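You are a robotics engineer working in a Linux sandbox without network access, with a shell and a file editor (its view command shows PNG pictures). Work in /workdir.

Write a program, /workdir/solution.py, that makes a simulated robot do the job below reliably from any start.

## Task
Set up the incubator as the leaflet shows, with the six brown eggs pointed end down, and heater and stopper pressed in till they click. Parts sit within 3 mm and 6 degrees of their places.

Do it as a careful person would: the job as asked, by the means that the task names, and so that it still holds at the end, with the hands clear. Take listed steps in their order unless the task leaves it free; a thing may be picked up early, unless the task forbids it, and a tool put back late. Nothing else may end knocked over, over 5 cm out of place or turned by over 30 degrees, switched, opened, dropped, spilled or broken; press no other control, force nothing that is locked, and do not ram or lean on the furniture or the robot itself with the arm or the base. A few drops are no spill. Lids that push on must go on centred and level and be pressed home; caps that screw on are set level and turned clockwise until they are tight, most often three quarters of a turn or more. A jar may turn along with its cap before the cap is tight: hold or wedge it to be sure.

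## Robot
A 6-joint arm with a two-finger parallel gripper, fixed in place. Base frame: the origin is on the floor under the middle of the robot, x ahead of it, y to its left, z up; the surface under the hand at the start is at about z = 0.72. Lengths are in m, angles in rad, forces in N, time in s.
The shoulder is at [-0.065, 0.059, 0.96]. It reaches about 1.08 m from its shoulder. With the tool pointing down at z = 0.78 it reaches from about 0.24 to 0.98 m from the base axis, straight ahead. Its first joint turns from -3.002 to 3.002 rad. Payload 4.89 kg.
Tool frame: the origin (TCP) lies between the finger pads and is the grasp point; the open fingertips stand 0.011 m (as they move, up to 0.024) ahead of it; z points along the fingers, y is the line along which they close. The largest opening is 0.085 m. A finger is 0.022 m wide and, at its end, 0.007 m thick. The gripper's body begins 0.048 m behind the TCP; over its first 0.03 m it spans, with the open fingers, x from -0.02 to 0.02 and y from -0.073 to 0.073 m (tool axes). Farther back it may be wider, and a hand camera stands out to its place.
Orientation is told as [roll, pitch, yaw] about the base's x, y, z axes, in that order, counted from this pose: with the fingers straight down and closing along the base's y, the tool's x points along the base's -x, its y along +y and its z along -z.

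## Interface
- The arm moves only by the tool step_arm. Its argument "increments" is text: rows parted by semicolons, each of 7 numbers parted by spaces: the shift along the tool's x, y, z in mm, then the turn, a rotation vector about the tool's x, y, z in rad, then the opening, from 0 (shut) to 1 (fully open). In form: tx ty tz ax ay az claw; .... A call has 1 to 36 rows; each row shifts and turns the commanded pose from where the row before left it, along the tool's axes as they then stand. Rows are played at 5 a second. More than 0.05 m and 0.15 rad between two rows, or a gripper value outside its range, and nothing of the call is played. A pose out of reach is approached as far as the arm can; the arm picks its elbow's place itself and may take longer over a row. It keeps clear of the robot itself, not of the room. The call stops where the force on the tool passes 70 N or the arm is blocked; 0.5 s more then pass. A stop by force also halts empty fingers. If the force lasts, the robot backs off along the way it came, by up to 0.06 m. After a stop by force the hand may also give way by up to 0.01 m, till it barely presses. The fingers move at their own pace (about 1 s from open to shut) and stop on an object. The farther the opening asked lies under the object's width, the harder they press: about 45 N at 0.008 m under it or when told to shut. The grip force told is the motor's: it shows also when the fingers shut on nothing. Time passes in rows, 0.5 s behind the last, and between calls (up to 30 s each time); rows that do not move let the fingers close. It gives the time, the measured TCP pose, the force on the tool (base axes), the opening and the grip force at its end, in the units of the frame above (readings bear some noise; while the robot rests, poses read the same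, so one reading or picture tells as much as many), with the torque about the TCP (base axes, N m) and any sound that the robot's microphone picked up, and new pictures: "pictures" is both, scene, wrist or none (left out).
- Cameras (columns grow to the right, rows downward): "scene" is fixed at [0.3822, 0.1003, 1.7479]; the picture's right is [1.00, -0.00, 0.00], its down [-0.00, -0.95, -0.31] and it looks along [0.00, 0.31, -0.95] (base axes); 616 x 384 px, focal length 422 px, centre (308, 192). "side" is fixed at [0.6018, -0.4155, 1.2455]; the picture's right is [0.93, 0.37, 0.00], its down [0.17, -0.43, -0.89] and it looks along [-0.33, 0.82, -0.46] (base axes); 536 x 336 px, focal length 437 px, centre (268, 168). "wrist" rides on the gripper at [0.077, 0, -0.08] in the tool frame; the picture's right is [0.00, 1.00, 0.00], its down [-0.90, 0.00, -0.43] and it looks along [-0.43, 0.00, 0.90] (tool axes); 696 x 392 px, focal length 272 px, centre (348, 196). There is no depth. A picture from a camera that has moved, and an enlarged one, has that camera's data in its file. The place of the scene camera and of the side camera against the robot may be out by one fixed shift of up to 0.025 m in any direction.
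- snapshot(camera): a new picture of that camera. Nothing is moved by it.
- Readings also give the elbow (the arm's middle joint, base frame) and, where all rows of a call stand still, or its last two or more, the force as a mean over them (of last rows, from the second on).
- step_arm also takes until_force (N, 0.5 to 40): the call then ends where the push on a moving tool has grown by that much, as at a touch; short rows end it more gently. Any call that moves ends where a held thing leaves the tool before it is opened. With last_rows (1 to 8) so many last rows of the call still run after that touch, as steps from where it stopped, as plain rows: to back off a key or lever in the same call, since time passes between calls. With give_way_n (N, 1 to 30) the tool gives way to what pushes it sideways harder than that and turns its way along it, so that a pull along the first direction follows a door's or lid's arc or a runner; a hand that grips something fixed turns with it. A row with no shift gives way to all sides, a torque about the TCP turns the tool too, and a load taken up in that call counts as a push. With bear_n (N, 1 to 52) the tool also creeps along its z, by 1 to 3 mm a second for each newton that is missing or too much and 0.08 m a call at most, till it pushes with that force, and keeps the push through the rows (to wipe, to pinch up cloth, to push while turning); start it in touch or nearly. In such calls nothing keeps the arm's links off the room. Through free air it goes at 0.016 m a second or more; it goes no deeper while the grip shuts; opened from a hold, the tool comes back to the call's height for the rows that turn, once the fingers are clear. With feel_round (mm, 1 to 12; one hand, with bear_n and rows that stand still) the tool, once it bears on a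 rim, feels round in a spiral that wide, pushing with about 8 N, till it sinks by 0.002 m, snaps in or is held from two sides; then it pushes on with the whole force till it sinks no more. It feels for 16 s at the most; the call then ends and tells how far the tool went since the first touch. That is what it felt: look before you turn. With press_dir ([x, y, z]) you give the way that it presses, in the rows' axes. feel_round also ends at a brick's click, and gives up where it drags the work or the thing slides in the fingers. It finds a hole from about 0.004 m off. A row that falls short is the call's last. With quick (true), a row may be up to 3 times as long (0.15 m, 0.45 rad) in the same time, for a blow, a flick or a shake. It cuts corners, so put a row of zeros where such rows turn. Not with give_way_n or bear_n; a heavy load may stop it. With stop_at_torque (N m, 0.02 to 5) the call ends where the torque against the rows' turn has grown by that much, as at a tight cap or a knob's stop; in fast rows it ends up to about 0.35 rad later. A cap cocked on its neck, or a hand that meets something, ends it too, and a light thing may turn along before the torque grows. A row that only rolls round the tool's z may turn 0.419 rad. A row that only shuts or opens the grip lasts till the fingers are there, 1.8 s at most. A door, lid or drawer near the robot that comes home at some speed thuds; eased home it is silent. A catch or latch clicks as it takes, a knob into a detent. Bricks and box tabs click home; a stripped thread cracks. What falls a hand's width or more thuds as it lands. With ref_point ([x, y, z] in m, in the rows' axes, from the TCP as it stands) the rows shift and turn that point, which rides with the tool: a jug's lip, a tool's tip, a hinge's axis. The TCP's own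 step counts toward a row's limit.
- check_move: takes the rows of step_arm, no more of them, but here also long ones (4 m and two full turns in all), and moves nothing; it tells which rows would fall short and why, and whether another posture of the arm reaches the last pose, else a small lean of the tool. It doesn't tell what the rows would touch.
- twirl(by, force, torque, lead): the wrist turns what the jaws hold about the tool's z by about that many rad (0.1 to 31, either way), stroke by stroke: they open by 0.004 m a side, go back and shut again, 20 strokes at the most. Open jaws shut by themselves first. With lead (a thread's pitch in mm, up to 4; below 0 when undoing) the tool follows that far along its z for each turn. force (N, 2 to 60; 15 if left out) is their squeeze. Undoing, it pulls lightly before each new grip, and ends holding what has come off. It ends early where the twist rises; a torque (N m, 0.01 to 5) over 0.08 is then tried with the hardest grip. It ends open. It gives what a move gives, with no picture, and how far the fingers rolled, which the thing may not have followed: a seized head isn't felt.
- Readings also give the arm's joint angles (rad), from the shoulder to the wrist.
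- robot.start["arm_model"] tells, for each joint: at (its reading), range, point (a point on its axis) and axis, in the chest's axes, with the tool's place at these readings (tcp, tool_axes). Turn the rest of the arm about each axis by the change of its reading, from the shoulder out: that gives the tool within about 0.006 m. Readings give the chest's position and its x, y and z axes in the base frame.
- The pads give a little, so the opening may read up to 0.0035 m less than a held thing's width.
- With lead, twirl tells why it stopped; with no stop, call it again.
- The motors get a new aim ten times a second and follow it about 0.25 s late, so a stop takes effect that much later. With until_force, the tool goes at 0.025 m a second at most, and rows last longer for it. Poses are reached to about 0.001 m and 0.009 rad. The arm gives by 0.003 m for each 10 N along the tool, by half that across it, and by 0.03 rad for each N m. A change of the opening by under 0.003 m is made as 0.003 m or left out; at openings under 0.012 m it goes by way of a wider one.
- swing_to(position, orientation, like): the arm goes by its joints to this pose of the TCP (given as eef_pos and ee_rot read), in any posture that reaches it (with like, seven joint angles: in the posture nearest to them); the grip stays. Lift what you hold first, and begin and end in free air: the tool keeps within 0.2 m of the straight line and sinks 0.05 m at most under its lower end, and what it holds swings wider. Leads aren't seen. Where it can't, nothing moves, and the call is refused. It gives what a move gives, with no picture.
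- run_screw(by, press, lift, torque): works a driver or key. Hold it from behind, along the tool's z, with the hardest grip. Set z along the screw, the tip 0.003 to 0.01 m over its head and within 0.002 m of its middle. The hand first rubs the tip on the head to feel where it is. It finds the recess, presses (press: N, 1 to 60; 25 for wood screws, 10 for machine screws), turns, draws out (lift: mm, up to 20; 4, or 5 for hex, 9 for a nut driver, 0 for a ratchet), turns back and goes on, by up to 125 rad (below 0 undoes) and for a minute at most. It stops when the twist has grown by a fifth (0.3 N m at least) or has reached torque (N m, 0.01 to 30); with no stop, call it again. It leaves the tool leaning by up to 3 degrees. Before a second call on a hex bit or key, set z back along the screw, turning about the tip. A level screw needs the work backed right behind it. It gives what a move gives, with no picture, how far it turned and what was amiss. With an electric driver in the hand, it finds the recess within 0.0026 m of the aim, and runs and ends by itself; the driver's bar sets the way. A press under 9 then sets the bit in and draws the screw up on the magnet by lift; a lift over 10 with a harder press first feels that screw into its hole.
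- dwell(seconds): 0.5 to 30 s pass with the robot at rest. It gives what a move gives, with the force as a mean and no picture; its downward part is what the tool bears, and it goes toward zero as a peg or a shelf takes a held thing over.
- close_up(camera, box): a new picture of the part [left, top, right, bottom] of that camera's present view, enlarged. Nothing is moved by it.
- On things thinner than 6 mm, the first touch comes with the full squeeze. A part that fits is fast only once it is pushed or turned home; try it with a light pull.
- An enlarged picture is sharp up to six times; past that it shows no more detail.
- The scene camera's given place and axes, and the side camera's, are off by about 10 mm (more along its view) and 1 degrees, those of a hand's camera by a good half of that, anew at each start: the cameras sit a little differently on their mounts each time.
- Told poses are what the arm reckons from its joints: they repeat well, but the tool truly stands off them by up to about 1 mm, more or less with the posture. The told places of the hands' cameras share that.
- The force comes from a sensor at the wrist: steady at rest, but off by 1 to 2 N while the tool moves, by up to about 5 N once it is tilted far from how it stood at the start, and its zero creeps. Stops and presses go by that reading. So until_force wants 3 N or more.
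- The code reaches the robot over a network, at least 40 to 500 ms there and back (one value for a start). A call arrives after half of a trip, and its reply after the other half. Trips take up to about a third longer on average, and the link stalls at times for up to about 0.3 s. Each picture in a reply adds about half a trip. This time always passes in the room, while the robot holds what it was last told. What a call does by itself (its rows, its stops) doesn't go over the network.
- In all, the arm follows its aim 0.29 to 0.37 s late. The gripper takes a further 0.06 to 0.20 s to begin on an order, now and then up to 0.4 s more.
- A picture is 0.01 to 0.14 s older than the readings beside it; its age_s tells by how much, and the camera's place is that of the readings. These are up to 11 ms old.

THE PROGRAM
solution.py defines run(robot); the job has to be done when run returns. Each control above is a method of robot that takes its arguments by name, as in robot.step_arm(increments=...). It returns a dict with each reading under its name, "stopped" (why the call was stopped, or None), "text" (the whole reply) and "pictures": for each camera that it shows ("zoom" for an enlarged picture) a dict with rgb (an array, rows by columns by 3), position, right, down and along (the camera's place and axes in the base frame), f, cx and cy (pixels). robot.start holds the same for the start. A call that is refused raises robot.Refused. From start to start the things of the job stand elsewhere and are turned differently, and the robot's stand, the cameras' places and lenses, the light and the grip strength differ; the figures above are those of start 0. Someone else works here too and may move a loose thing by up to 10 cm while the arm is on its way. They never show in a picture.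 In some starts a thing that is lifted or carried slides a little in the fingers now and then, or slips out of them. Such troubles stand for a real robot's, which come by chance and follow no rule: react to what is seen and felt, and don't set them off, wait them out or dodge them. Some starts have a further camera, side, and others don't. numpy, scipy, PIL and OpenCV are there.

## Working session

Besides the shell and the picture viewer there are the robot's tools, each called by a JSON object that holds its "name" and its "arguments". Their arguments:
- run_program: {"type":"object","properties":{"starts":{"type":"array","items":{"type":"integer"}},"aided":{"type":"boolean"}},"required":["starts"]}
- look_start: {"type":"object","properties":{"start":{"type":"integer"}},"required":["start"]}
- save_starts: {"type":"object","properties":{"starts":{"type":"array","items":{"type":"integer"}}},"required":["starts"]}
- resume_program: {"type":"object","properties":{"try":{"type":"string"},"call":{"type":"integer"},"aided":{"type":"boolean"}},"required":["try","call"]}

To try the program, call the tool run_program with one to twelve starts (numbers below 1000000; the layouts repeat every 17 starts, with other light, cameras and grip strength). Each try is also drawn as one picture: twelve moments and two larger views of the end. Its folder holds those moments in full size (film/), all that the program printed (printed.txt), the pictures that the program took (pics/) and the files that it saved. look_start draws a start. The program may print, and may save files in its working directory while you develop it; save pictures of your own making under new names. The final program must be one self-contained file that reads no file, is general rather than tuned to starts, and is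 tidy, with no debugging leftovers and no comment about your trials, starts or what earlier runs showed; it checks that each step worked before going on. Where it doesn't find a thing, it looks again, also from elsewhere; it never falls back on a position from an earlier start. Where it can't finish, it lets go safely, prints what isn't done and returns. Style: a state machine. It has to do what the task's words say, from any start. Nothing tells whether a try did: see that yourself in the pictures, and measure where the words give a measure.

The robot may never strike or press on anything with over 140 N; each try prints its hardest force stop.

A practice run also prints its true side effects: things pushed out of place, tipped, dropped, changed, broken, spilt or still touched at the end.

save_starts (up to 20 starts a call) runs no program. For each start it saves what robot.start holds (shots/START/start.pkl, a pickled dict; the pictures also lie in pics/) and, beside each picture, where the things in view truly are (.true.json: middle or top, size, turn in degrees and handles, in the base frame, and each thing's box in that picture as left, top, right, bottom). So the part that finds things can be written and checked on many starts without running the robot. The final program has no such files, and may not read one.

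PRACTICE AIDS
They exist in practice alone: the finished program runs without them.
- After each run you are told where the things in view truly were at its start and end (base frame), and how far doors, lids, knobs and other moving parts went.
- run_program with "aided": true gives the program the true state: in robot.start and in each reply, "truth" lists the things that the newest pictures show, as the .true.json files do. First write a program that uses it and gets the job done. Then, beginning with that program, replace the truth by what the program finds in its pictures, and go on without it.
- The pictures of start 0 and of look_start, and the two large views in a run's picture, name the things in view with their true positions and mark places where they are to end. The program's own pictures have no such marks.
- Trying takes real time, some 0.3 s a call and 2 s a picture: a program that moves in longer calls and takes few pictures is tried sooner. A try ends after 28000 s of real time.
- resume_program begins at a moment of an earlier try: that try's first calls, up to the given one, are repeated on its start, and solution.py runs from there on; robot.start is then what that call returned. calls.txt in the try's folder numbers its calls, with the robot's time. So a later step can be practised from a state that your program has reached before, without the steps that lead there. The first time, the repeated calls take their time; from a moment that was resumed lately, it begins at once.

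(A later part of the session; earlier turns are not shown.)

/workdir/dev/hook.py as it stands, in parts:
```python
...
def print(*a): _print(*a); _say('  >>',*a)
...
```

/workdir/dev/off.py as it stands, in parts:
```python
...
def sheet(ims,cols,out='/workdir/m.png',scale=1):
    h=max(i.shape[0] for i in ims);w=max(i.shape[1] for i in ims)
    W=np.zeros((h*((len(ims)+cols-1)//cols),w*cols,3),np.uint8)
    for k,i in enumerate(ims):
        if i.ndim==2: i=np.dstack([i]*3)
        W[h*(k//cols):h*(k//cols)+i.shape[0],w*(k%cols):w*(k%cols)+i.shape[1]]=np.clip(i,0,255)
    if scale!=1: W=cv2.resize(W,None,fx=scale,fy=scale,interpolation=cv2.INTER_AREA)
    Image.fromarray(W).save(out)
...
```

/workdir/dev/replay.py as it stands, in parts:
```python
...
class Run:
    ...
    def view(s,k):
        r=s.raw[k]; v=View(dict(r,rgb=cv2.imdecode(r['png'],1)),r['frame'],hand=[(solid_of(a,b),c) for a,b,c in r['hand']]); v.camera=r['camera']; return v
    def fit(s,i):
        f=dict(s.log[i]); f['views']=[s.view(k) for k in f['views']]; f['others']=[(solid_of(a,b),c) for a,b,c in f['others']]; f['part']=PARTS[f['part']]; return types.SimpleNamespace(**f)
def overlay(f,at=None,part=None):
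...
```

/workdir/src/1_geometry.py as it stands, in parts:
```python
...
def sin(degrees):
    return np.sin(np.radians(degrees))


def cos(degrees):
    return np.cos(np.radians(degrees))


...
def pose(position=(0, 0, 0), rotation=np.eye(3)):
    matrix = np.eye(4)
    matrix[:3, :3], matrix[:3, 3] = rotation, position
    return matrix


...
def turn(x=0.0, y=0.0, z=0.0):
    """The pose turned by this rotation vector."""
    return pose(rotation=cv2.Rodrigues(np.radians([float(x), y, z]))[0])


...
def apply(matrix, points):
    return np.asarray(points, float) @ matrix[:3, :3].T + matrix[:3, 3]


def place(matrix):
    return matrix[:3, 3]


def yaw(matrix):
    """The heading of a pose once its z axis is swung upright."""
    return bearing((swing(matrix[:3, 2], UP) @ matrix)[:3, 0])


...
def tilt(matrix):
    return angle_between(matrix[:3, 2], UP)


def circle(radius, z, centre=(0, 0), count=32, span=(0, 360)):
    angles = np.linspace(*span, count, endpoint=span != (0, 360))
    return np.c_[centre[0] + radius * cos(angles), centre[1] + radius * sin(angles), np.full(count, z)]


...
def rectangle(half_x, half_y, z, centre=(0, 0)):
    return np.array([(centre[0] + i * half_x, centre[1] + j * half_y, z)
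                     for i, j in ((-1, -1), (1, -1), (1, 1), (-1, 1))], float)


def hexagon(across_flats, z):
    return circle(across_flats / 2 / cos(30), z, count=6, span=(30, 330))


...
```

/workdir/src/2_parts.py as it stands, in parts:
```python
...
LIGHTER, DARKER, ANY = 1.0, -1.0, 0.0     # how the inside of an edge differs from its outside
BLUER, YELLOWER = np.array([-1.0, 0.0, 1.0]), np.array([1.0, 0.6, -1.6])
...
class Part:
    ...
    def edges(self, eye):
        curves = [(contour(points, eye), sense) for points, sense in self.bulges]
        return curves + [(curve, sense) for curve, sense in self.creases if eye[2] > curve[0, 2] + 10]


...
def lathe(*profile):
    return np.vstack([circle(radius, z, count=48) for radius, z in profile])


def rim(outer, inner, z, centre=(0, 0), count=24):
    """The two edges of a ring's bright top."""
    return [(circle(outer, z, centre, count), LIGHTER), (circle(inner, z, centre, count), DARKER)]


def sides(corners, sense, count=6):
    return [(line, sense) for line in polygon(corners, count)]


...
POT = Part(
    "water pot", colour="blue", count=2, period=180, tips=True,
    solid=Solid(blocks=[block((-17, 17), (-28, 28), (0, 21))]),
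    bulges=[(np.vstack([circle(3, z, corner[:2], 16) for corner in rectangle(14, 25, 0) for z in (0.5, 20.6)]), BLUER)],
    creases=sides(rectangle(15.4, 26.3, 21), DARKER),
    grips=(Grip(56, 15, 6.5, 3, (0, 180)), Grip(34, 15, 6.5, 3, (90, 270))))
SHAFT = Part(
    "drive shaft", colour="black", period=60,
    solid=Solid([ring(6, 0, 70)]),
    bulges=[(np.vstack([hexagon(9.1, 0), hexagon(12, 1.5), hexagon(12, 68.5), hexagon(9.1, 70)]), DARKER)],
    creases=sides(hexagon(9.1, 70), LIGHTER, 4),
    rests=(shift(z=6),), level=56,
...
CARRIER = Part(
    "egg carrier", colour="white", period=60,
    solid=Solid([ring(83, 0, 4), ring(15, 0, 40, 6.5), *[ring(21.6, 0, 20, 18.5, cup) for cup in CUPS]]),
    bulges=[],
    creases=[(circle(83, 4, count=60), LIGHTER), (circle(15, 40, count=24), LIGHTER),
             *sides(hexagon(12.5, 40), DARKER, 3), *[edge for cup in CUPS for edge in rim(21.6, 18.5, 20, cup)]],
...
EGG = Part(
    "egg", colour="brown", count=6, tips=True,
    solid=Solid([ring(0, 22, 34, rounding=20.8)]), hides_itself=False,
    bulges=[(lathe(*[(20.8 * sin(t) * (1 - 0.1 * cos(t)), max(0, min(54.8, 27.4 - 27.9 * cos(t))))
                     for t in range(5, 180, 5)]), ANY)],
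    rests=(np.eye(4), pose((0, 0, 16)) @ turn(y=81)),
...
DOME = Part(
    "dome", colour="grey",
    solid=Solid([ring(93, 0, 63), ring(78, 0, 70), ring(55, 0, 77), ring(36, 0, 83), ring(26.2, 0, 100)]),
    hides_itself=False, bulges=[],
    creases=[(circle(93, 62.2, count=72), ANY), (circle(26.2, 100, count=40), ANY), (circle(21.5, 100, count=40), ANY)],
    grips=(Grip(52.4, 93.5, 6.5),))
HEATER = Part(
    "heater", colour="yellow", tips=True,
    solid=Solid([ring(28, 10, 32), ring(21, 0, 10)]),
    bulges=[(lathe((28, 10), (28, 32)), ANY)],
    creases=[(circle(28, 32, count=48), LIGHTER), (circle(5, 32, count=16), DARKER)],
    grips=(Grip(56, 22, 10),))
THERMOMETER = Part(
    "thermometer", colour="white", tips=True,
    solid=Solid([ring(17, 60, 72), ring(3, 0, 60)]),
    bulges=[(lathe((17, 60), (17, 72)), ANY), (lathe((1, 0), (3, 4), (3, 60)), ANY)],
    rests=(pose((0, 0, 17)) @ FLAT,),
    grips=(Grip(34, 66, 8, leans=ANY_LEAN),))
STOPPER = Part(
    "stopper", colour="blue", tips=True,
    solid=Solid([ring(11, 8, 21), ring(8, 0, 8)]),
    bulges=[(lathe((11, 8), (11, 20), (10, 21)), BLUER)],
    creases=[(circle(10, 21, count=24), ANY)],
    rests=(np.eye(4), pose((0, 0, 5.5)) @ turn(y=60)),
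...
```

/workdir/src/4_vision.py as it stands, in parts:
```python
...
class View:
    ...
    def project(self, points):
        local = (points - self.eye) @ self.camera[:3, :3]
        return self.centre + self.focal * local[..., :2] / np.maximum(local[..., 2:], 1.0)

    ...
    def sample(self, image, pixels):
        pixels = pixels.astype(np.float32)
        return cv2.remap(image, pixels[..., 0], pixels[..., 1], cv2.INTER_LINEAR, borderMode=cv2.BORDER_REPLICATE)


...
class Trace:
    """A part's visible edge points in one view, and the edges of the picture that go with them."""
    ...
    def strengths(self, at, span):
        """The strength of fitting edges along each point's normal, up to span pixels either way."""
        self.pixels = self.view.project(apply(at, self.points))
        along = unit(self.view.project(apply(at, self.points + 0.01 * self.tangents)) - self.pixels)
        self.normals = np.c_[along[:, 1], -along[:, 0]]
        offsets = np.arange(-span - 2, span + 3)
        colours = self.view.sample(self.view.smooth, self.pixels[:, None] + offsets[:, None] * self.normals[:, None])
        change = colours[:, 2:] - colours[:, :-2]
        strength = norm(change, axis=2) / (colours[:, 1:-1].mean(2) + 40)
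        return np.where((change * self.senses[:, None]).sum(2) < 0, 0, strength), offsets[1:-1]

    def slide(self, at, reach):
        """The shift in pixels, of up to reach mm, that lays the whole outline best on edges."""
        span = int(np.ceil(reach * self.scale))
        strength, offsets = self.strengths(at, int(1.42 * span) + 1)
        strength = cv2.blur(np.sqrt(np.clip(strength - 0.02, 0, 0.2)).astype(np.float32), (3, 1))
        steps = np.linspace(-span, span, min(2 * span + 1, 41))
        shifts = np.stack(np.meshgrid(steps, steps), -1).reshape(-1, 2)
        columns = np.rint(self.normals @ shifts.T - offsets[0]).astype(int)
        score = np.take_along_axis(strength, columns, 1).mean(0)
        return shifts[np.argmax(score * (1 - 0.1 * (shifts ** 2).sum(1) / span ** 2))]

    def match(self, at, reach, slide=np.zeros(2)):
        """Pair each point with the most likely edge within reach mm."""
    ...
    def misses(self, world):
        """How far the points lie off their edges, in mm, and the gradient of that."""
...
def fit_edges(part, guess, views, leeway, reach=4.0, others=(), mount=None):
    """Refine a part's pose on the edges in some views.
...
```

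View /workdir/m.png

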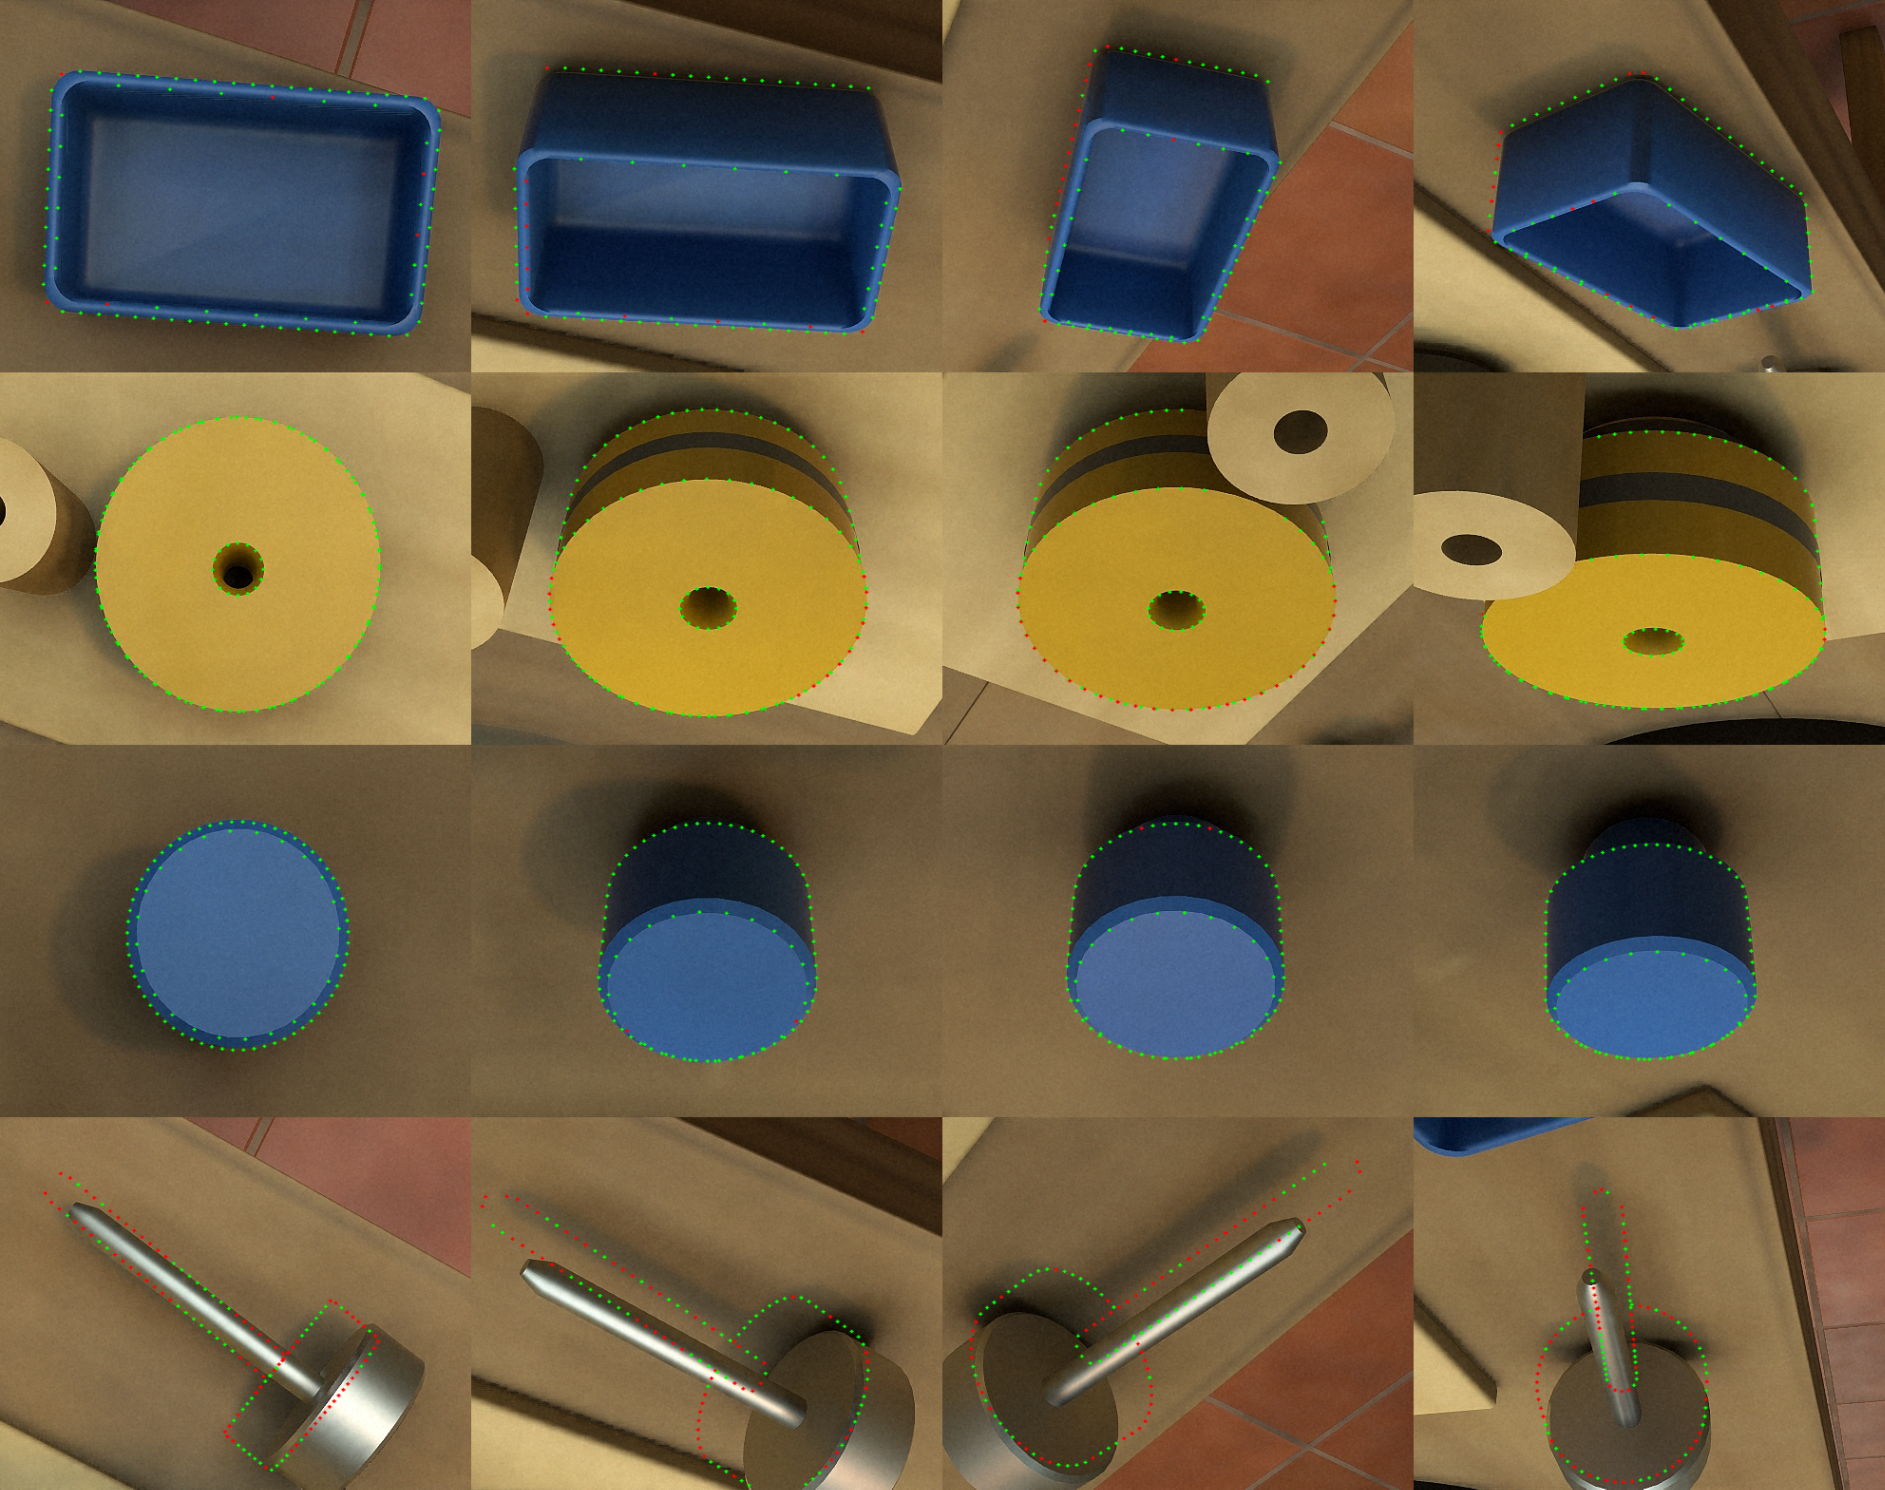

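```bash
cd /workdir && python3 - <<'E'
s=open('/workdir/src/4_vision.py').read()
a=s.index("        offsets = np.arange(-span - 2, span + 3)"); b=s.index("    def slide(")
s=s[:a]+'''        offsets = np.arange(-span - 8, span + 9)
        across = self.pixels[:, None] + offsets[:, None] * self.normals[:, None]
        sideways = along[:, None] * np.clip(0.5 * self.scale, 0.8, 3)
        colours = sum(self.view.sample(self.view.smooth, across + side * sideways) for side in (-1, 0, 1)) / 3
        slope = colours[:, 2:] - colours[:, :-2]
        change, shading = slope[:, 6:-6], (slope[:, :-12] + slope[:, 12:]) / 2
        strength = np.minimum(norm(change, axis=2), 1.5 * norm(change - shading, axis=2)) / (colours[:, 7:-7].mean(2) + 40)
        return np.where((change * self.senses[:, None]).sum(2) < 0, 0, strength), offsets[7:-7]

'''+s[b:]
open('/workdir/src/4_vision.py','w').write(s)
E
cat > dev/dims.py <<'E'
exec(open('dev/replay.py').read())
from scipy.optimize import least_squares
from dataclasses import replace
ORDER=(POT,SHAFT,CARRIER,EGG,DOME,HEATER,THERMOMETER,STOPPER)
RUNS=[Run('014_start14'),Run('014_start4')]
def data(part):
    out=[]
    for r in RUNS:
        f=r.fit(len(r.log)-8+ORDER.index(part)); tz=r.log[10]['at'][2,3]; tz=max(r.log[1:11],key=lambda l:l['support'])['at'][2,3]
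        out.append((f,tz))
    return out
def dims(part,build,p0,starts,fixed_z=True,names=None,window=.6):
    """least squares on shape parameters + poses (+ small drift for each view)"""
    D=data(part); p=np.array(p0,float); ats=list(starts)
    for it in range(5):
        P=build(p); items=[]
        for j,(f,tz) in enumerate(D):
            for v in f.views:
                t=Trace(P,ats[j],v,f.others)
                if len(t.points)<8: continue
                t.match(ats[j],window*(1.6 if it==0 else 1))
                eye=apply(inv(ats[j]),v.eye); allp=np.vstack([c for c,_ in P.edges(eye)])
                idx=[int(np.argmin(norm(allp-q,axis=1))) for q in t.points]
                J=[]
                for k in range(len(p)):
                    q=p.copy(); q[k]+=.1; pp=np.vstack([c for c,_ in build(q).edges(eye)])
                    # signed distance of the old points from the new curves, along the normals
                    px=v.project(apply(ats[j],pp)); ci=np.concatenate([[n]*len(c) for n,(c,_) in enumerate(P.edges(eye))])
                    d=np.array([((px[ci==ci[i]]-t.pixels[m])[np.argmin(norm(px[ci==ci[i]]-t.pixels[m],axis=1))])@t.normals[m] for m,i in enumerate(idx)])
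                    J.append(d/t.scale/.1)
                items.append((j,t,np.array(J).T))
        n=len(p)+6*len(D)+3*len(items); A=[];y=[]
        for m,(j,t,J) in enumerate(items):
            w=apply(ats[j],t.points); miss,sl=t.misses(w); R=np.zeros((len(w),n)); R[:,:len(p)]=J
            o=len(p)+6*j; R[:,o:o+3]=sl; R[:,o+3:o+6]=np.cross(w-place(ats[j]),sl); o=len(p)+6*len(D)+3*m; R[:,o:o+3]=sl
            wt=np.sqrt(t.weights/(1+(miss/.35)**2))/.15; A.append(R*wt[:,None]); y.append(-miss*wt)
        pri=np.r_[[1/2.]*len(p),([.1,.1,1e3,1e4,1e4,3] if fixed_z else [.1,.1,.1,3,3,3])*len(D),[1/.15]*3*len(items)]
        x=np.linalg.lstsq(np.vstack(A+[np.diag(pri)]),np.r_[np.concatenate(y),np.zeros(n)],rcond=None)[0]
        p=p+x[:len(p)]
        for j in range(len(D)):
            o=len(p)+6*j; ats[j]=pose(place(ats[j])+x[o:o+3],(turn(*np.degrees(x[o+3:o+6]))@ats[j])[:3,:3])
    print(part.name,dict(zip(names or range(len(p)),p.round(2).tolist())),[ (apply(a,part.solid.middle).round(1),round(tilt(a),1)) for a in ats])
    return build(p),ats,D
def upright(part,zs=(0,0)):
    return [pose((*apply(f.at,part.solid.middle)[:2],tz+z))@turn(z=yaw(f.at)) for (f,tz),z in zip(data(part),zs)]
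E
cat > t.py <<'E'
exec(open('dev/dims.py').read())
ims=[]
def pot(p):
    a,b,h,rc,z0,ia,ib,hi,da=p
    return replace(POT,bulges=[(np.vstack([circle(rc-d,z,c[:2],24) for c in rectangle(a-rc,b-rc,0) for z,d in ((z0,da),(h,0))]),BLUER)],creases=sides(rectangle(ia,ib,hi),DARKER))
res=[dims(POT,pot,[17,28,20.6,4,.5,15.4,26.3,21,0],upright(POT),names='a b h rc z0 ia ib hi taper'.split())]
res.append(dims(SHAFT,lambda p:replace(SHAFT,bulges=[(np.vstack([hexagon(9.1,0),hexagon(p[0],1.5),hexagon(p[0],p[1]),hexagon(p[2],p[3])]),DARKER)],creases=sides(hexagon(p[2],p[3]),LIGHTER,4)),[12,68.5,9.1,70],upright(SHAFT,(6,6))))
res.append(dims(CARRIER,lambda p:replace(CARRIER,creases=[(circle(p[0],p[1],count=60),LIGHTER),(circle(p[2],p[3],count=24),LIGHTER),*sides(hexagon(p[4],p[3]),DARKER,3),*[e for a in range(0,360,60) for e in rim(p[5],p[6],p[7],(p[8]*cos(a),p[8]*sin(a)))]]),[83,4,15,40,12.5,21.6,18.5,20,60],upright(CARRIER)))
res.append(dims(EGG,lambda p:replace(EGG,bulges=[(lathe(*[(p[0]*sin(t)*(1-p[1]/20*cos(t)),p[2]-p[3]*cos(t)) for t in range(5,180,5)]),ANY)]),[20.8,2,27.4,27.7],upright(EGG)))
res.append(dims(DOME,lambda p:replace(DOME,creases=[(circle(p[0],p[1],count=72),ANY),(circle(p[2],p[4],count=40),ANY),(circle(p[3],p[4],count=40),ANY)]),[93,62.2,26.2,21.5,100],upright(DOME)))
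for P,ats,D in res:
    o=overlay(D[0][0],ats[0],P); ims+=[o[k][:,100:-100] for k in (0,1,2,len(o)-1)]
    print([round(fit_edges(P,a,f.views,(5,3,2,5),2,f.others).support,2) for a,(f,_) in zip(ats,D)])
sheet(ims[4:],4,scale=.95)
E
python3 t.py
```

```text
water pot {'a': 16.95, 'b': 27.83, 'h': 20.82, 'rc': 3.86, 'z0': 0.2, 'ia': 15.23, 'ib': 26.16, 'hi': 20.94, 'taper': 0.49} [(array([157. , 459.2, 730.6]), np.float64(0.0)), (array([431.7, 301.7, 729.2]), np.float64(0.0))]
drive shaft {0: 11.86, 1: 67.99, 2: 9.1, 3: 70.17} [(array([284.9, 515.4, 761.1]), np.float64(0.0)), (array([390.3, 480.5, 759.7]), np.float64(0.0))]
egg carrier {0: 83.06, 1: 4.07, 2: 15.09, 3: 40.06, 4: 12.23, 5: 21.63, 6: 18.44, 7: 20.01, 8: 60.01} [(array([634.2, 396.1, 740.1]), np.float64(0.0)), (array([738.4, 358. , 738.7]), np.float64(0.1))]
egg {0: 20.76, 1: 2.41, 2: 26.65, 3: 28.32} [(array([613.5, 201.9, 748.1]), np.float64(0.0)), (array([788.7, 227.3, 746.7]), np.float64(0.0))]
dome {0: 92.96, 1: 62.01, 2: 26.14, 3: 21.37, 4: 99.81} [(array([320.7, 703.1, 770.1]), np.float64(0.1)), (array([411.6, 655.5, 768.7]), np.float64(0.0))]
[np.float64(0.93), np.float64(0.89)]
[np.float64(0.82), np.float64(0.75)]
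[np.float64(0.99), np.float64(0.98)]
[np.float64(1.0), np.float64(1.0)]
[np.float64(0.85), np.float64(0.8)]
```

View /workdir/m.png

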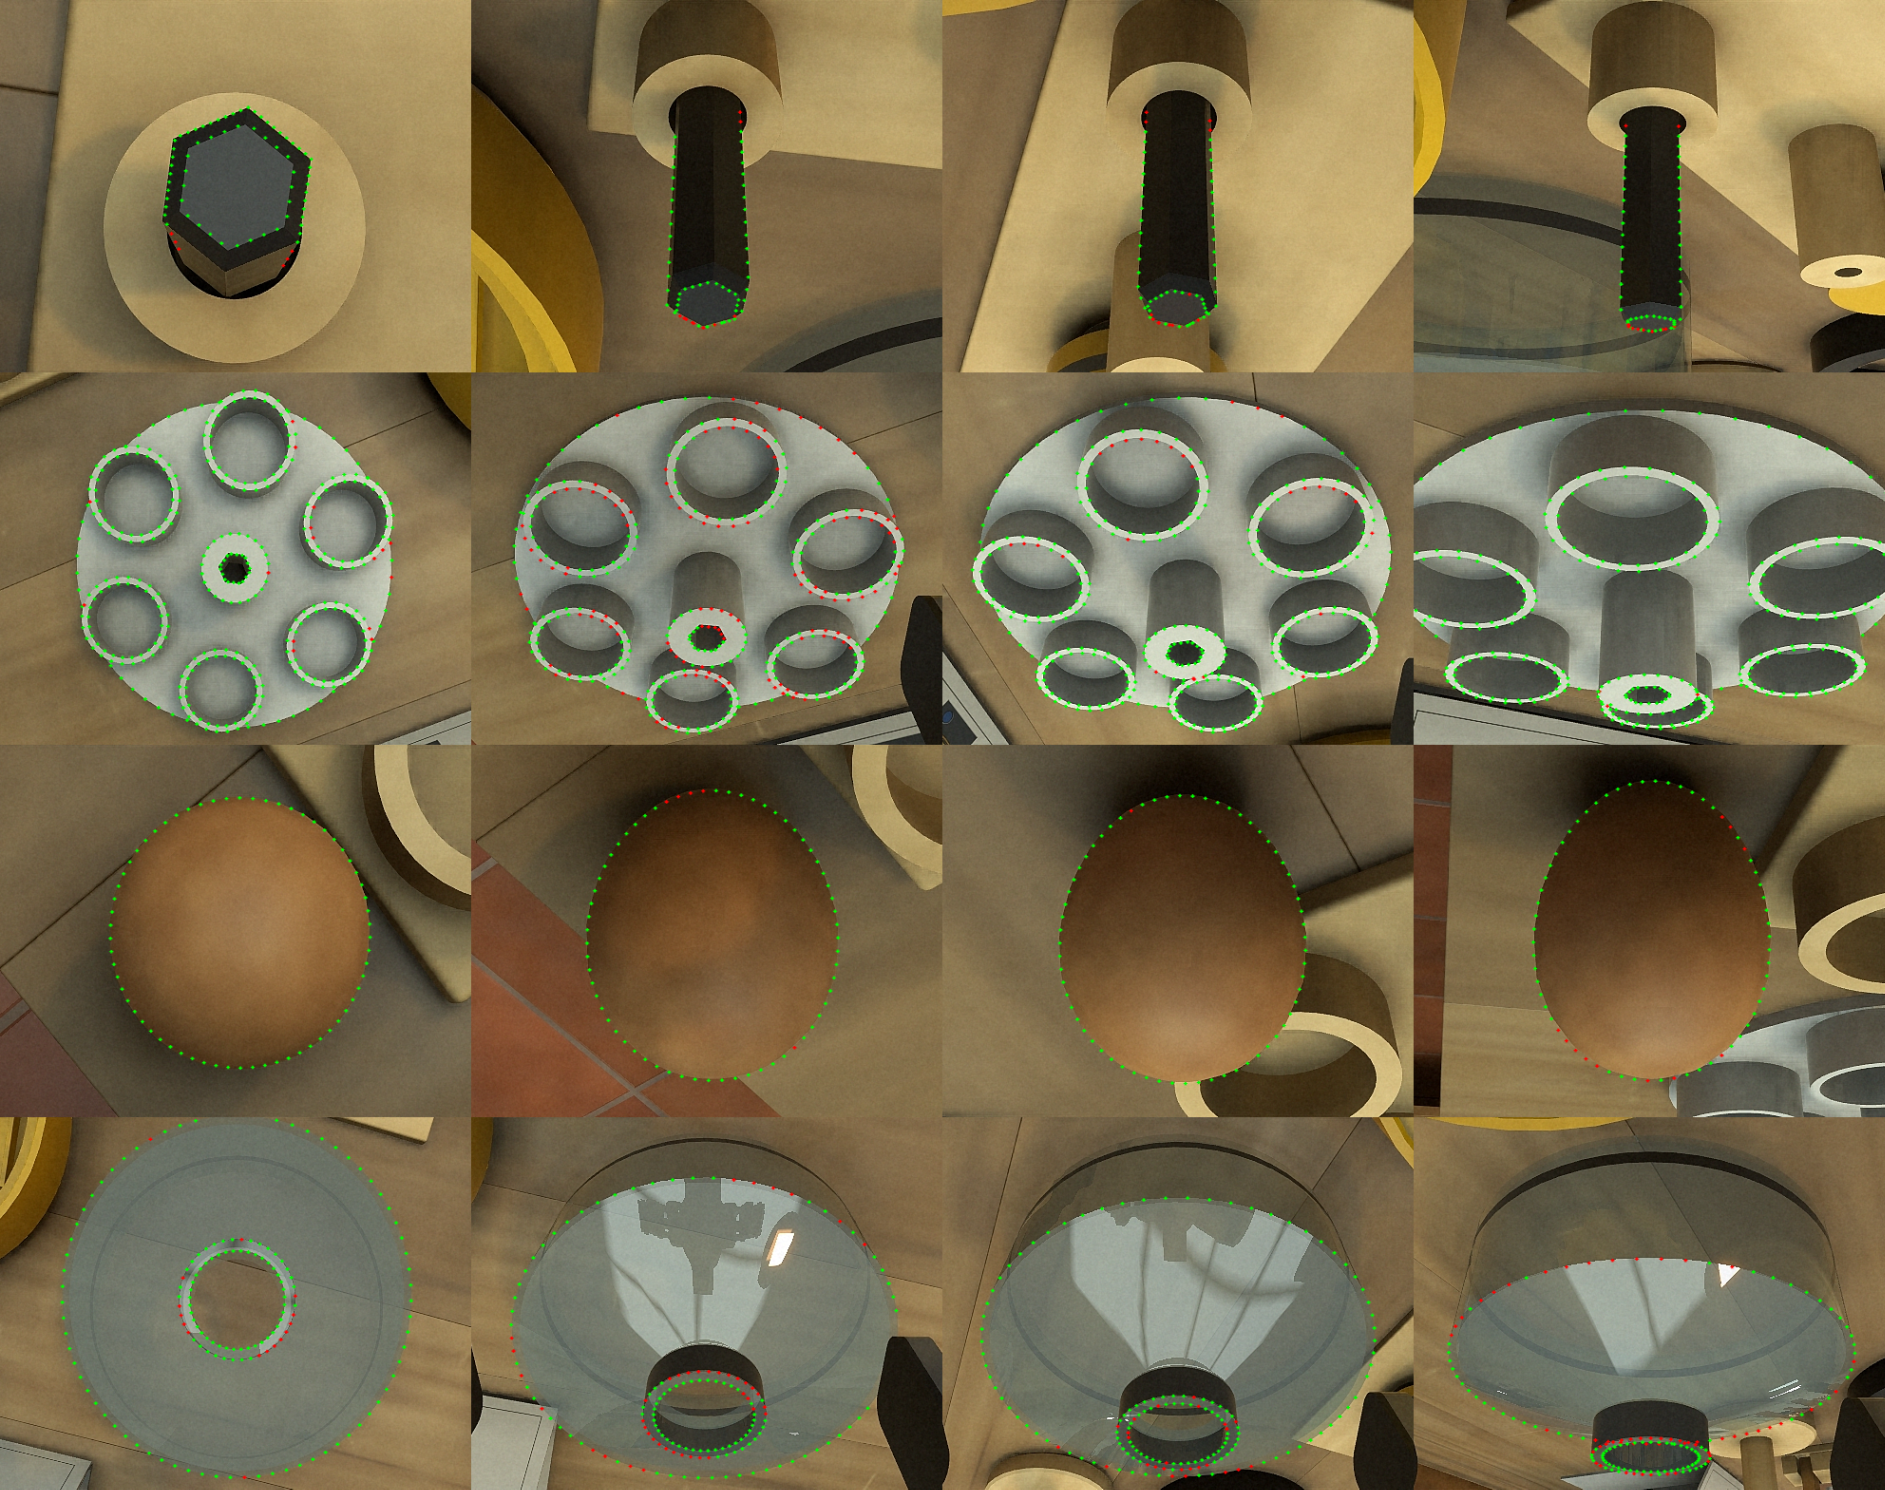

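```bash
cd /workdir && cat mk.sh && wc -l src/*.py dev/*.py && cat src/1_geometry.py
```

```text
#!/bin/sh
# mk.sh [final]
cd /workdir; cat src/[0-9]*.py > solution.py; [ "$1" = final ] || cat dev/hook.py >> solution.py; python3 -m py_compile solution.py && wc -l solution.py
  158 src/1_geometry.py
  206 src/2_parts.py
  183 src/3_hand.py
  226 src/4_vision.py
  112 src/5_search.py
  115 src/6_bench.py
  147 src/7_planner.py
  314 src/8_job.py
   30 dev/collect.py
   45 dev/dims.py
   54 dev/hook.py
   87 dev/meas.py
   12 dev/mont.py
   41 dev/off.py
   22 dev/replay.py
   13 dev/shoot.py
   24 dev/t_plan.py
   17 dev/t_survey.py
   15 dev/x1.py
   16 dev/x2.py
   18 dev/x3.py
   23 dev/x4.py
   51 dev/xlib.py
 1929 total
"""Set up the egg incubator as its leaflet shows.

Order of work: two water pots, drive shaft, egg carrier, six eggs, dome, heater,
thermometer, filler stopper.  Each part is found by colour and outline, measured by
fitting its edges in close-ups of the hand camera, set into its seat with guarded
moves and then looked at again.

Lengths are in mm, angles in degrees and forces in N.  A pose is a 4 x 4 matrix.
"""
from collections import Counter
from dataclasses import dataclass
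from enum import Enum, auto
from functools import lru_cache
from itertools import islice, product

import cv2
import numpy as np
from numpy.linalg import inv, norm
from scipy.spatial.transform import Rotation


# --------------------------------------------------------------------------- geometry

UP = np.array([0.0, 0.0, 1.0])


def sin(degrees):
    return np.sin(np.radians(degrees))


def cos(degrees):
    return np.cos(np.radians(degrees))


def wrap(degrees, period=360.0):
    return (degrees + period / 2) % period - period / 2


def bearing(vector):
    return np.degrees(np.arctan2(vector[1], vector[0]))


def unit(vectors):
    return vectors / (norm(vectors, axis=-1, keepdims=True) + 1e-12)


def pose(position=(0, 0, 0), rotation=np.eye(3)):
    matrix = np.eye(4)
    matrix[:3, :3], matrix[:3, 3] = rotation, position
    return matrix


def shift(x=0.0, y=0.0, z=0.0):
    return pose((x, y, z))


def turn(x=0.0, y=0.0, z=0.0):
    """The pose turned by this rotation vector."""
    return pose(rotation=cv2.Rodrigues(np.radians([float(x), y, z]))[0])


def turn_vector(matrix):
    return Rotation.from_matrix(matrix[:3, :3]).as_rotvec(degrees=True)


def swing(start, end):
    """The shortest turn that takes one direction into another."""
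    axis = np.cross(start, end)
    angle = np.degrees(np.arctan2(norm(axis), np.dot(start, end)))
    return turn(*(unit(axis) * angle if norm(axis) > 1e-9 else (angle, 0, 0)))


def apply(matrix, points):
    return np.asarray(points, float) @ matrix[:3, :3].T + matrix[:3, 3]


def place(matrix):
    return matrix[:3, 3]


def yaw(matrix):
    """The heading of a pose once its z axis is swung upright."""
    return bearing((swing(matrix[:3, 2], UP) @ matrix)[:3, 0])


def angle_between(a, b):
    return np.degrees(np.arccos(np.clip(np.dot(unit(a), unit(b)), -1, 1)))


def tilt(matrix):
    return angle_between(matrix[:3, 2], UP)


def circle(radius, z, centre=(0, 0), count=32, span=(0, 360)):
    angles = np.linspace(*span, count, endpoint=span != (0, 360))
    return np.c_[centre[0] + radius * cos(angles), centre[1] + radius * sin(angles), np.full(count, z)]


def segment(start, end, count=6, trim=0.15):
    return np.array(start) + np.linspace(trim, 1 - trim, count)[:, None] * (np.array(end) - start)


def polygon(corners, count=6, trim=0.15):
    return [segment(a, b, count, trim) for a, b in zip(corners, np.roll(corners, -1, axis=0))]


def rectangle(half_x, half_y, z, centre=(0, 0)):
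    return np.array([(centre[0] + i * half_x, centre[1] + j * half_y, z)
                     for i, j in ((-1, -1), (1, -1), (1, 1), (-1, 1))], float)


def hexagon(across_flats, z):
    return circle(across_flats / 2 / cos(30), z, count=6, span=(30, 330))


def ring(outer, low, high, inner=0.0, centre=(0, 0), rounding=0.0):
    """A tube or, without an inner radius, a cylinder along z."""
    return (*centre, inner or -outer - 1e3, outer, low, high, rounding)


def block(xs, ys, zs):
    return [sum(span) / 2 for span in (xs, ys, zs)] + [abs(span[1] - span[0]) / 2 for span in (xs, ys, zs)]


class Solid:
    """A body made of rings and blocks, for clearance, occlusion and silhouettes."""

    def __init__(self, rings=(), blocks=()):
        self.rings = np.array(rings, float).reshape(-1, 7)
        self.blocks = np.array(blocks, float).reshape(-1, 6)
        self.hulls = [self._ring_hull(*row) for row in self.rings]
        self.hulls += [np.vstack([rectangle(a, b, z + side * c, (x, y)) for side in (-1, 1)])
                       for x, y, z, a, b, c in self.blocks]
        self.corners = np.vstack(self.hulls)
        self.middle = (self.corners.min(0) + self.corners.max(0)) / 2
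        self.radius = norm(self.corners - self.middle, axis=1).max()

    @staticmethod
    def _ring_hull(x, y, _inner, outer, low, high, rounding):
        arcs = (0, 30, 60, 85) if rounding else (0,)
        return np.vstack([circle(outer + rounding * cos(arc), end + side * rounding * sin(arc), (x, y), 20)
                          for end, side in ((low, -1), (high, 1)) for arc in arcs])

    def distance(self, points):
        """Signed distance of points, given in the body's frame."""
        best = np.full(len(points), np.inf)
        if len(self.rings):
            x, y, inner, outer, low, high, rounding = self.rings.T
            rho = np.hypot(points[:, :1] - x, points[:, 1:2] - y)
            across = np.maximum(inner - rho, rho - outer)
            along = np.maximum(low - points[:, 2:], points[:, 2:] - high)
            outside = np.hypot(np.maximum(across, 0), np.maximum(along, 0))
            best = (outside + np.minimum(np.maximum(across, along), 0) - rounding).min(1)
        if len(self.blocks):
            x, y, z = (np.abs(points[:, k:k + 1] - self.blocks[:, k]) - self.blocks[:, k + 3] for k in range(3))
            outside = np.sqrt(np.maximum(x, 0) ** 2 + np.maximum(y, 0) ** 2 + np.maximum(z, 0) ** 2)
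            best = np.minimum(best, (outside + np.minimum(np.maximum(np.maximum(x, y), z), 0)).min(1))
        return best
```

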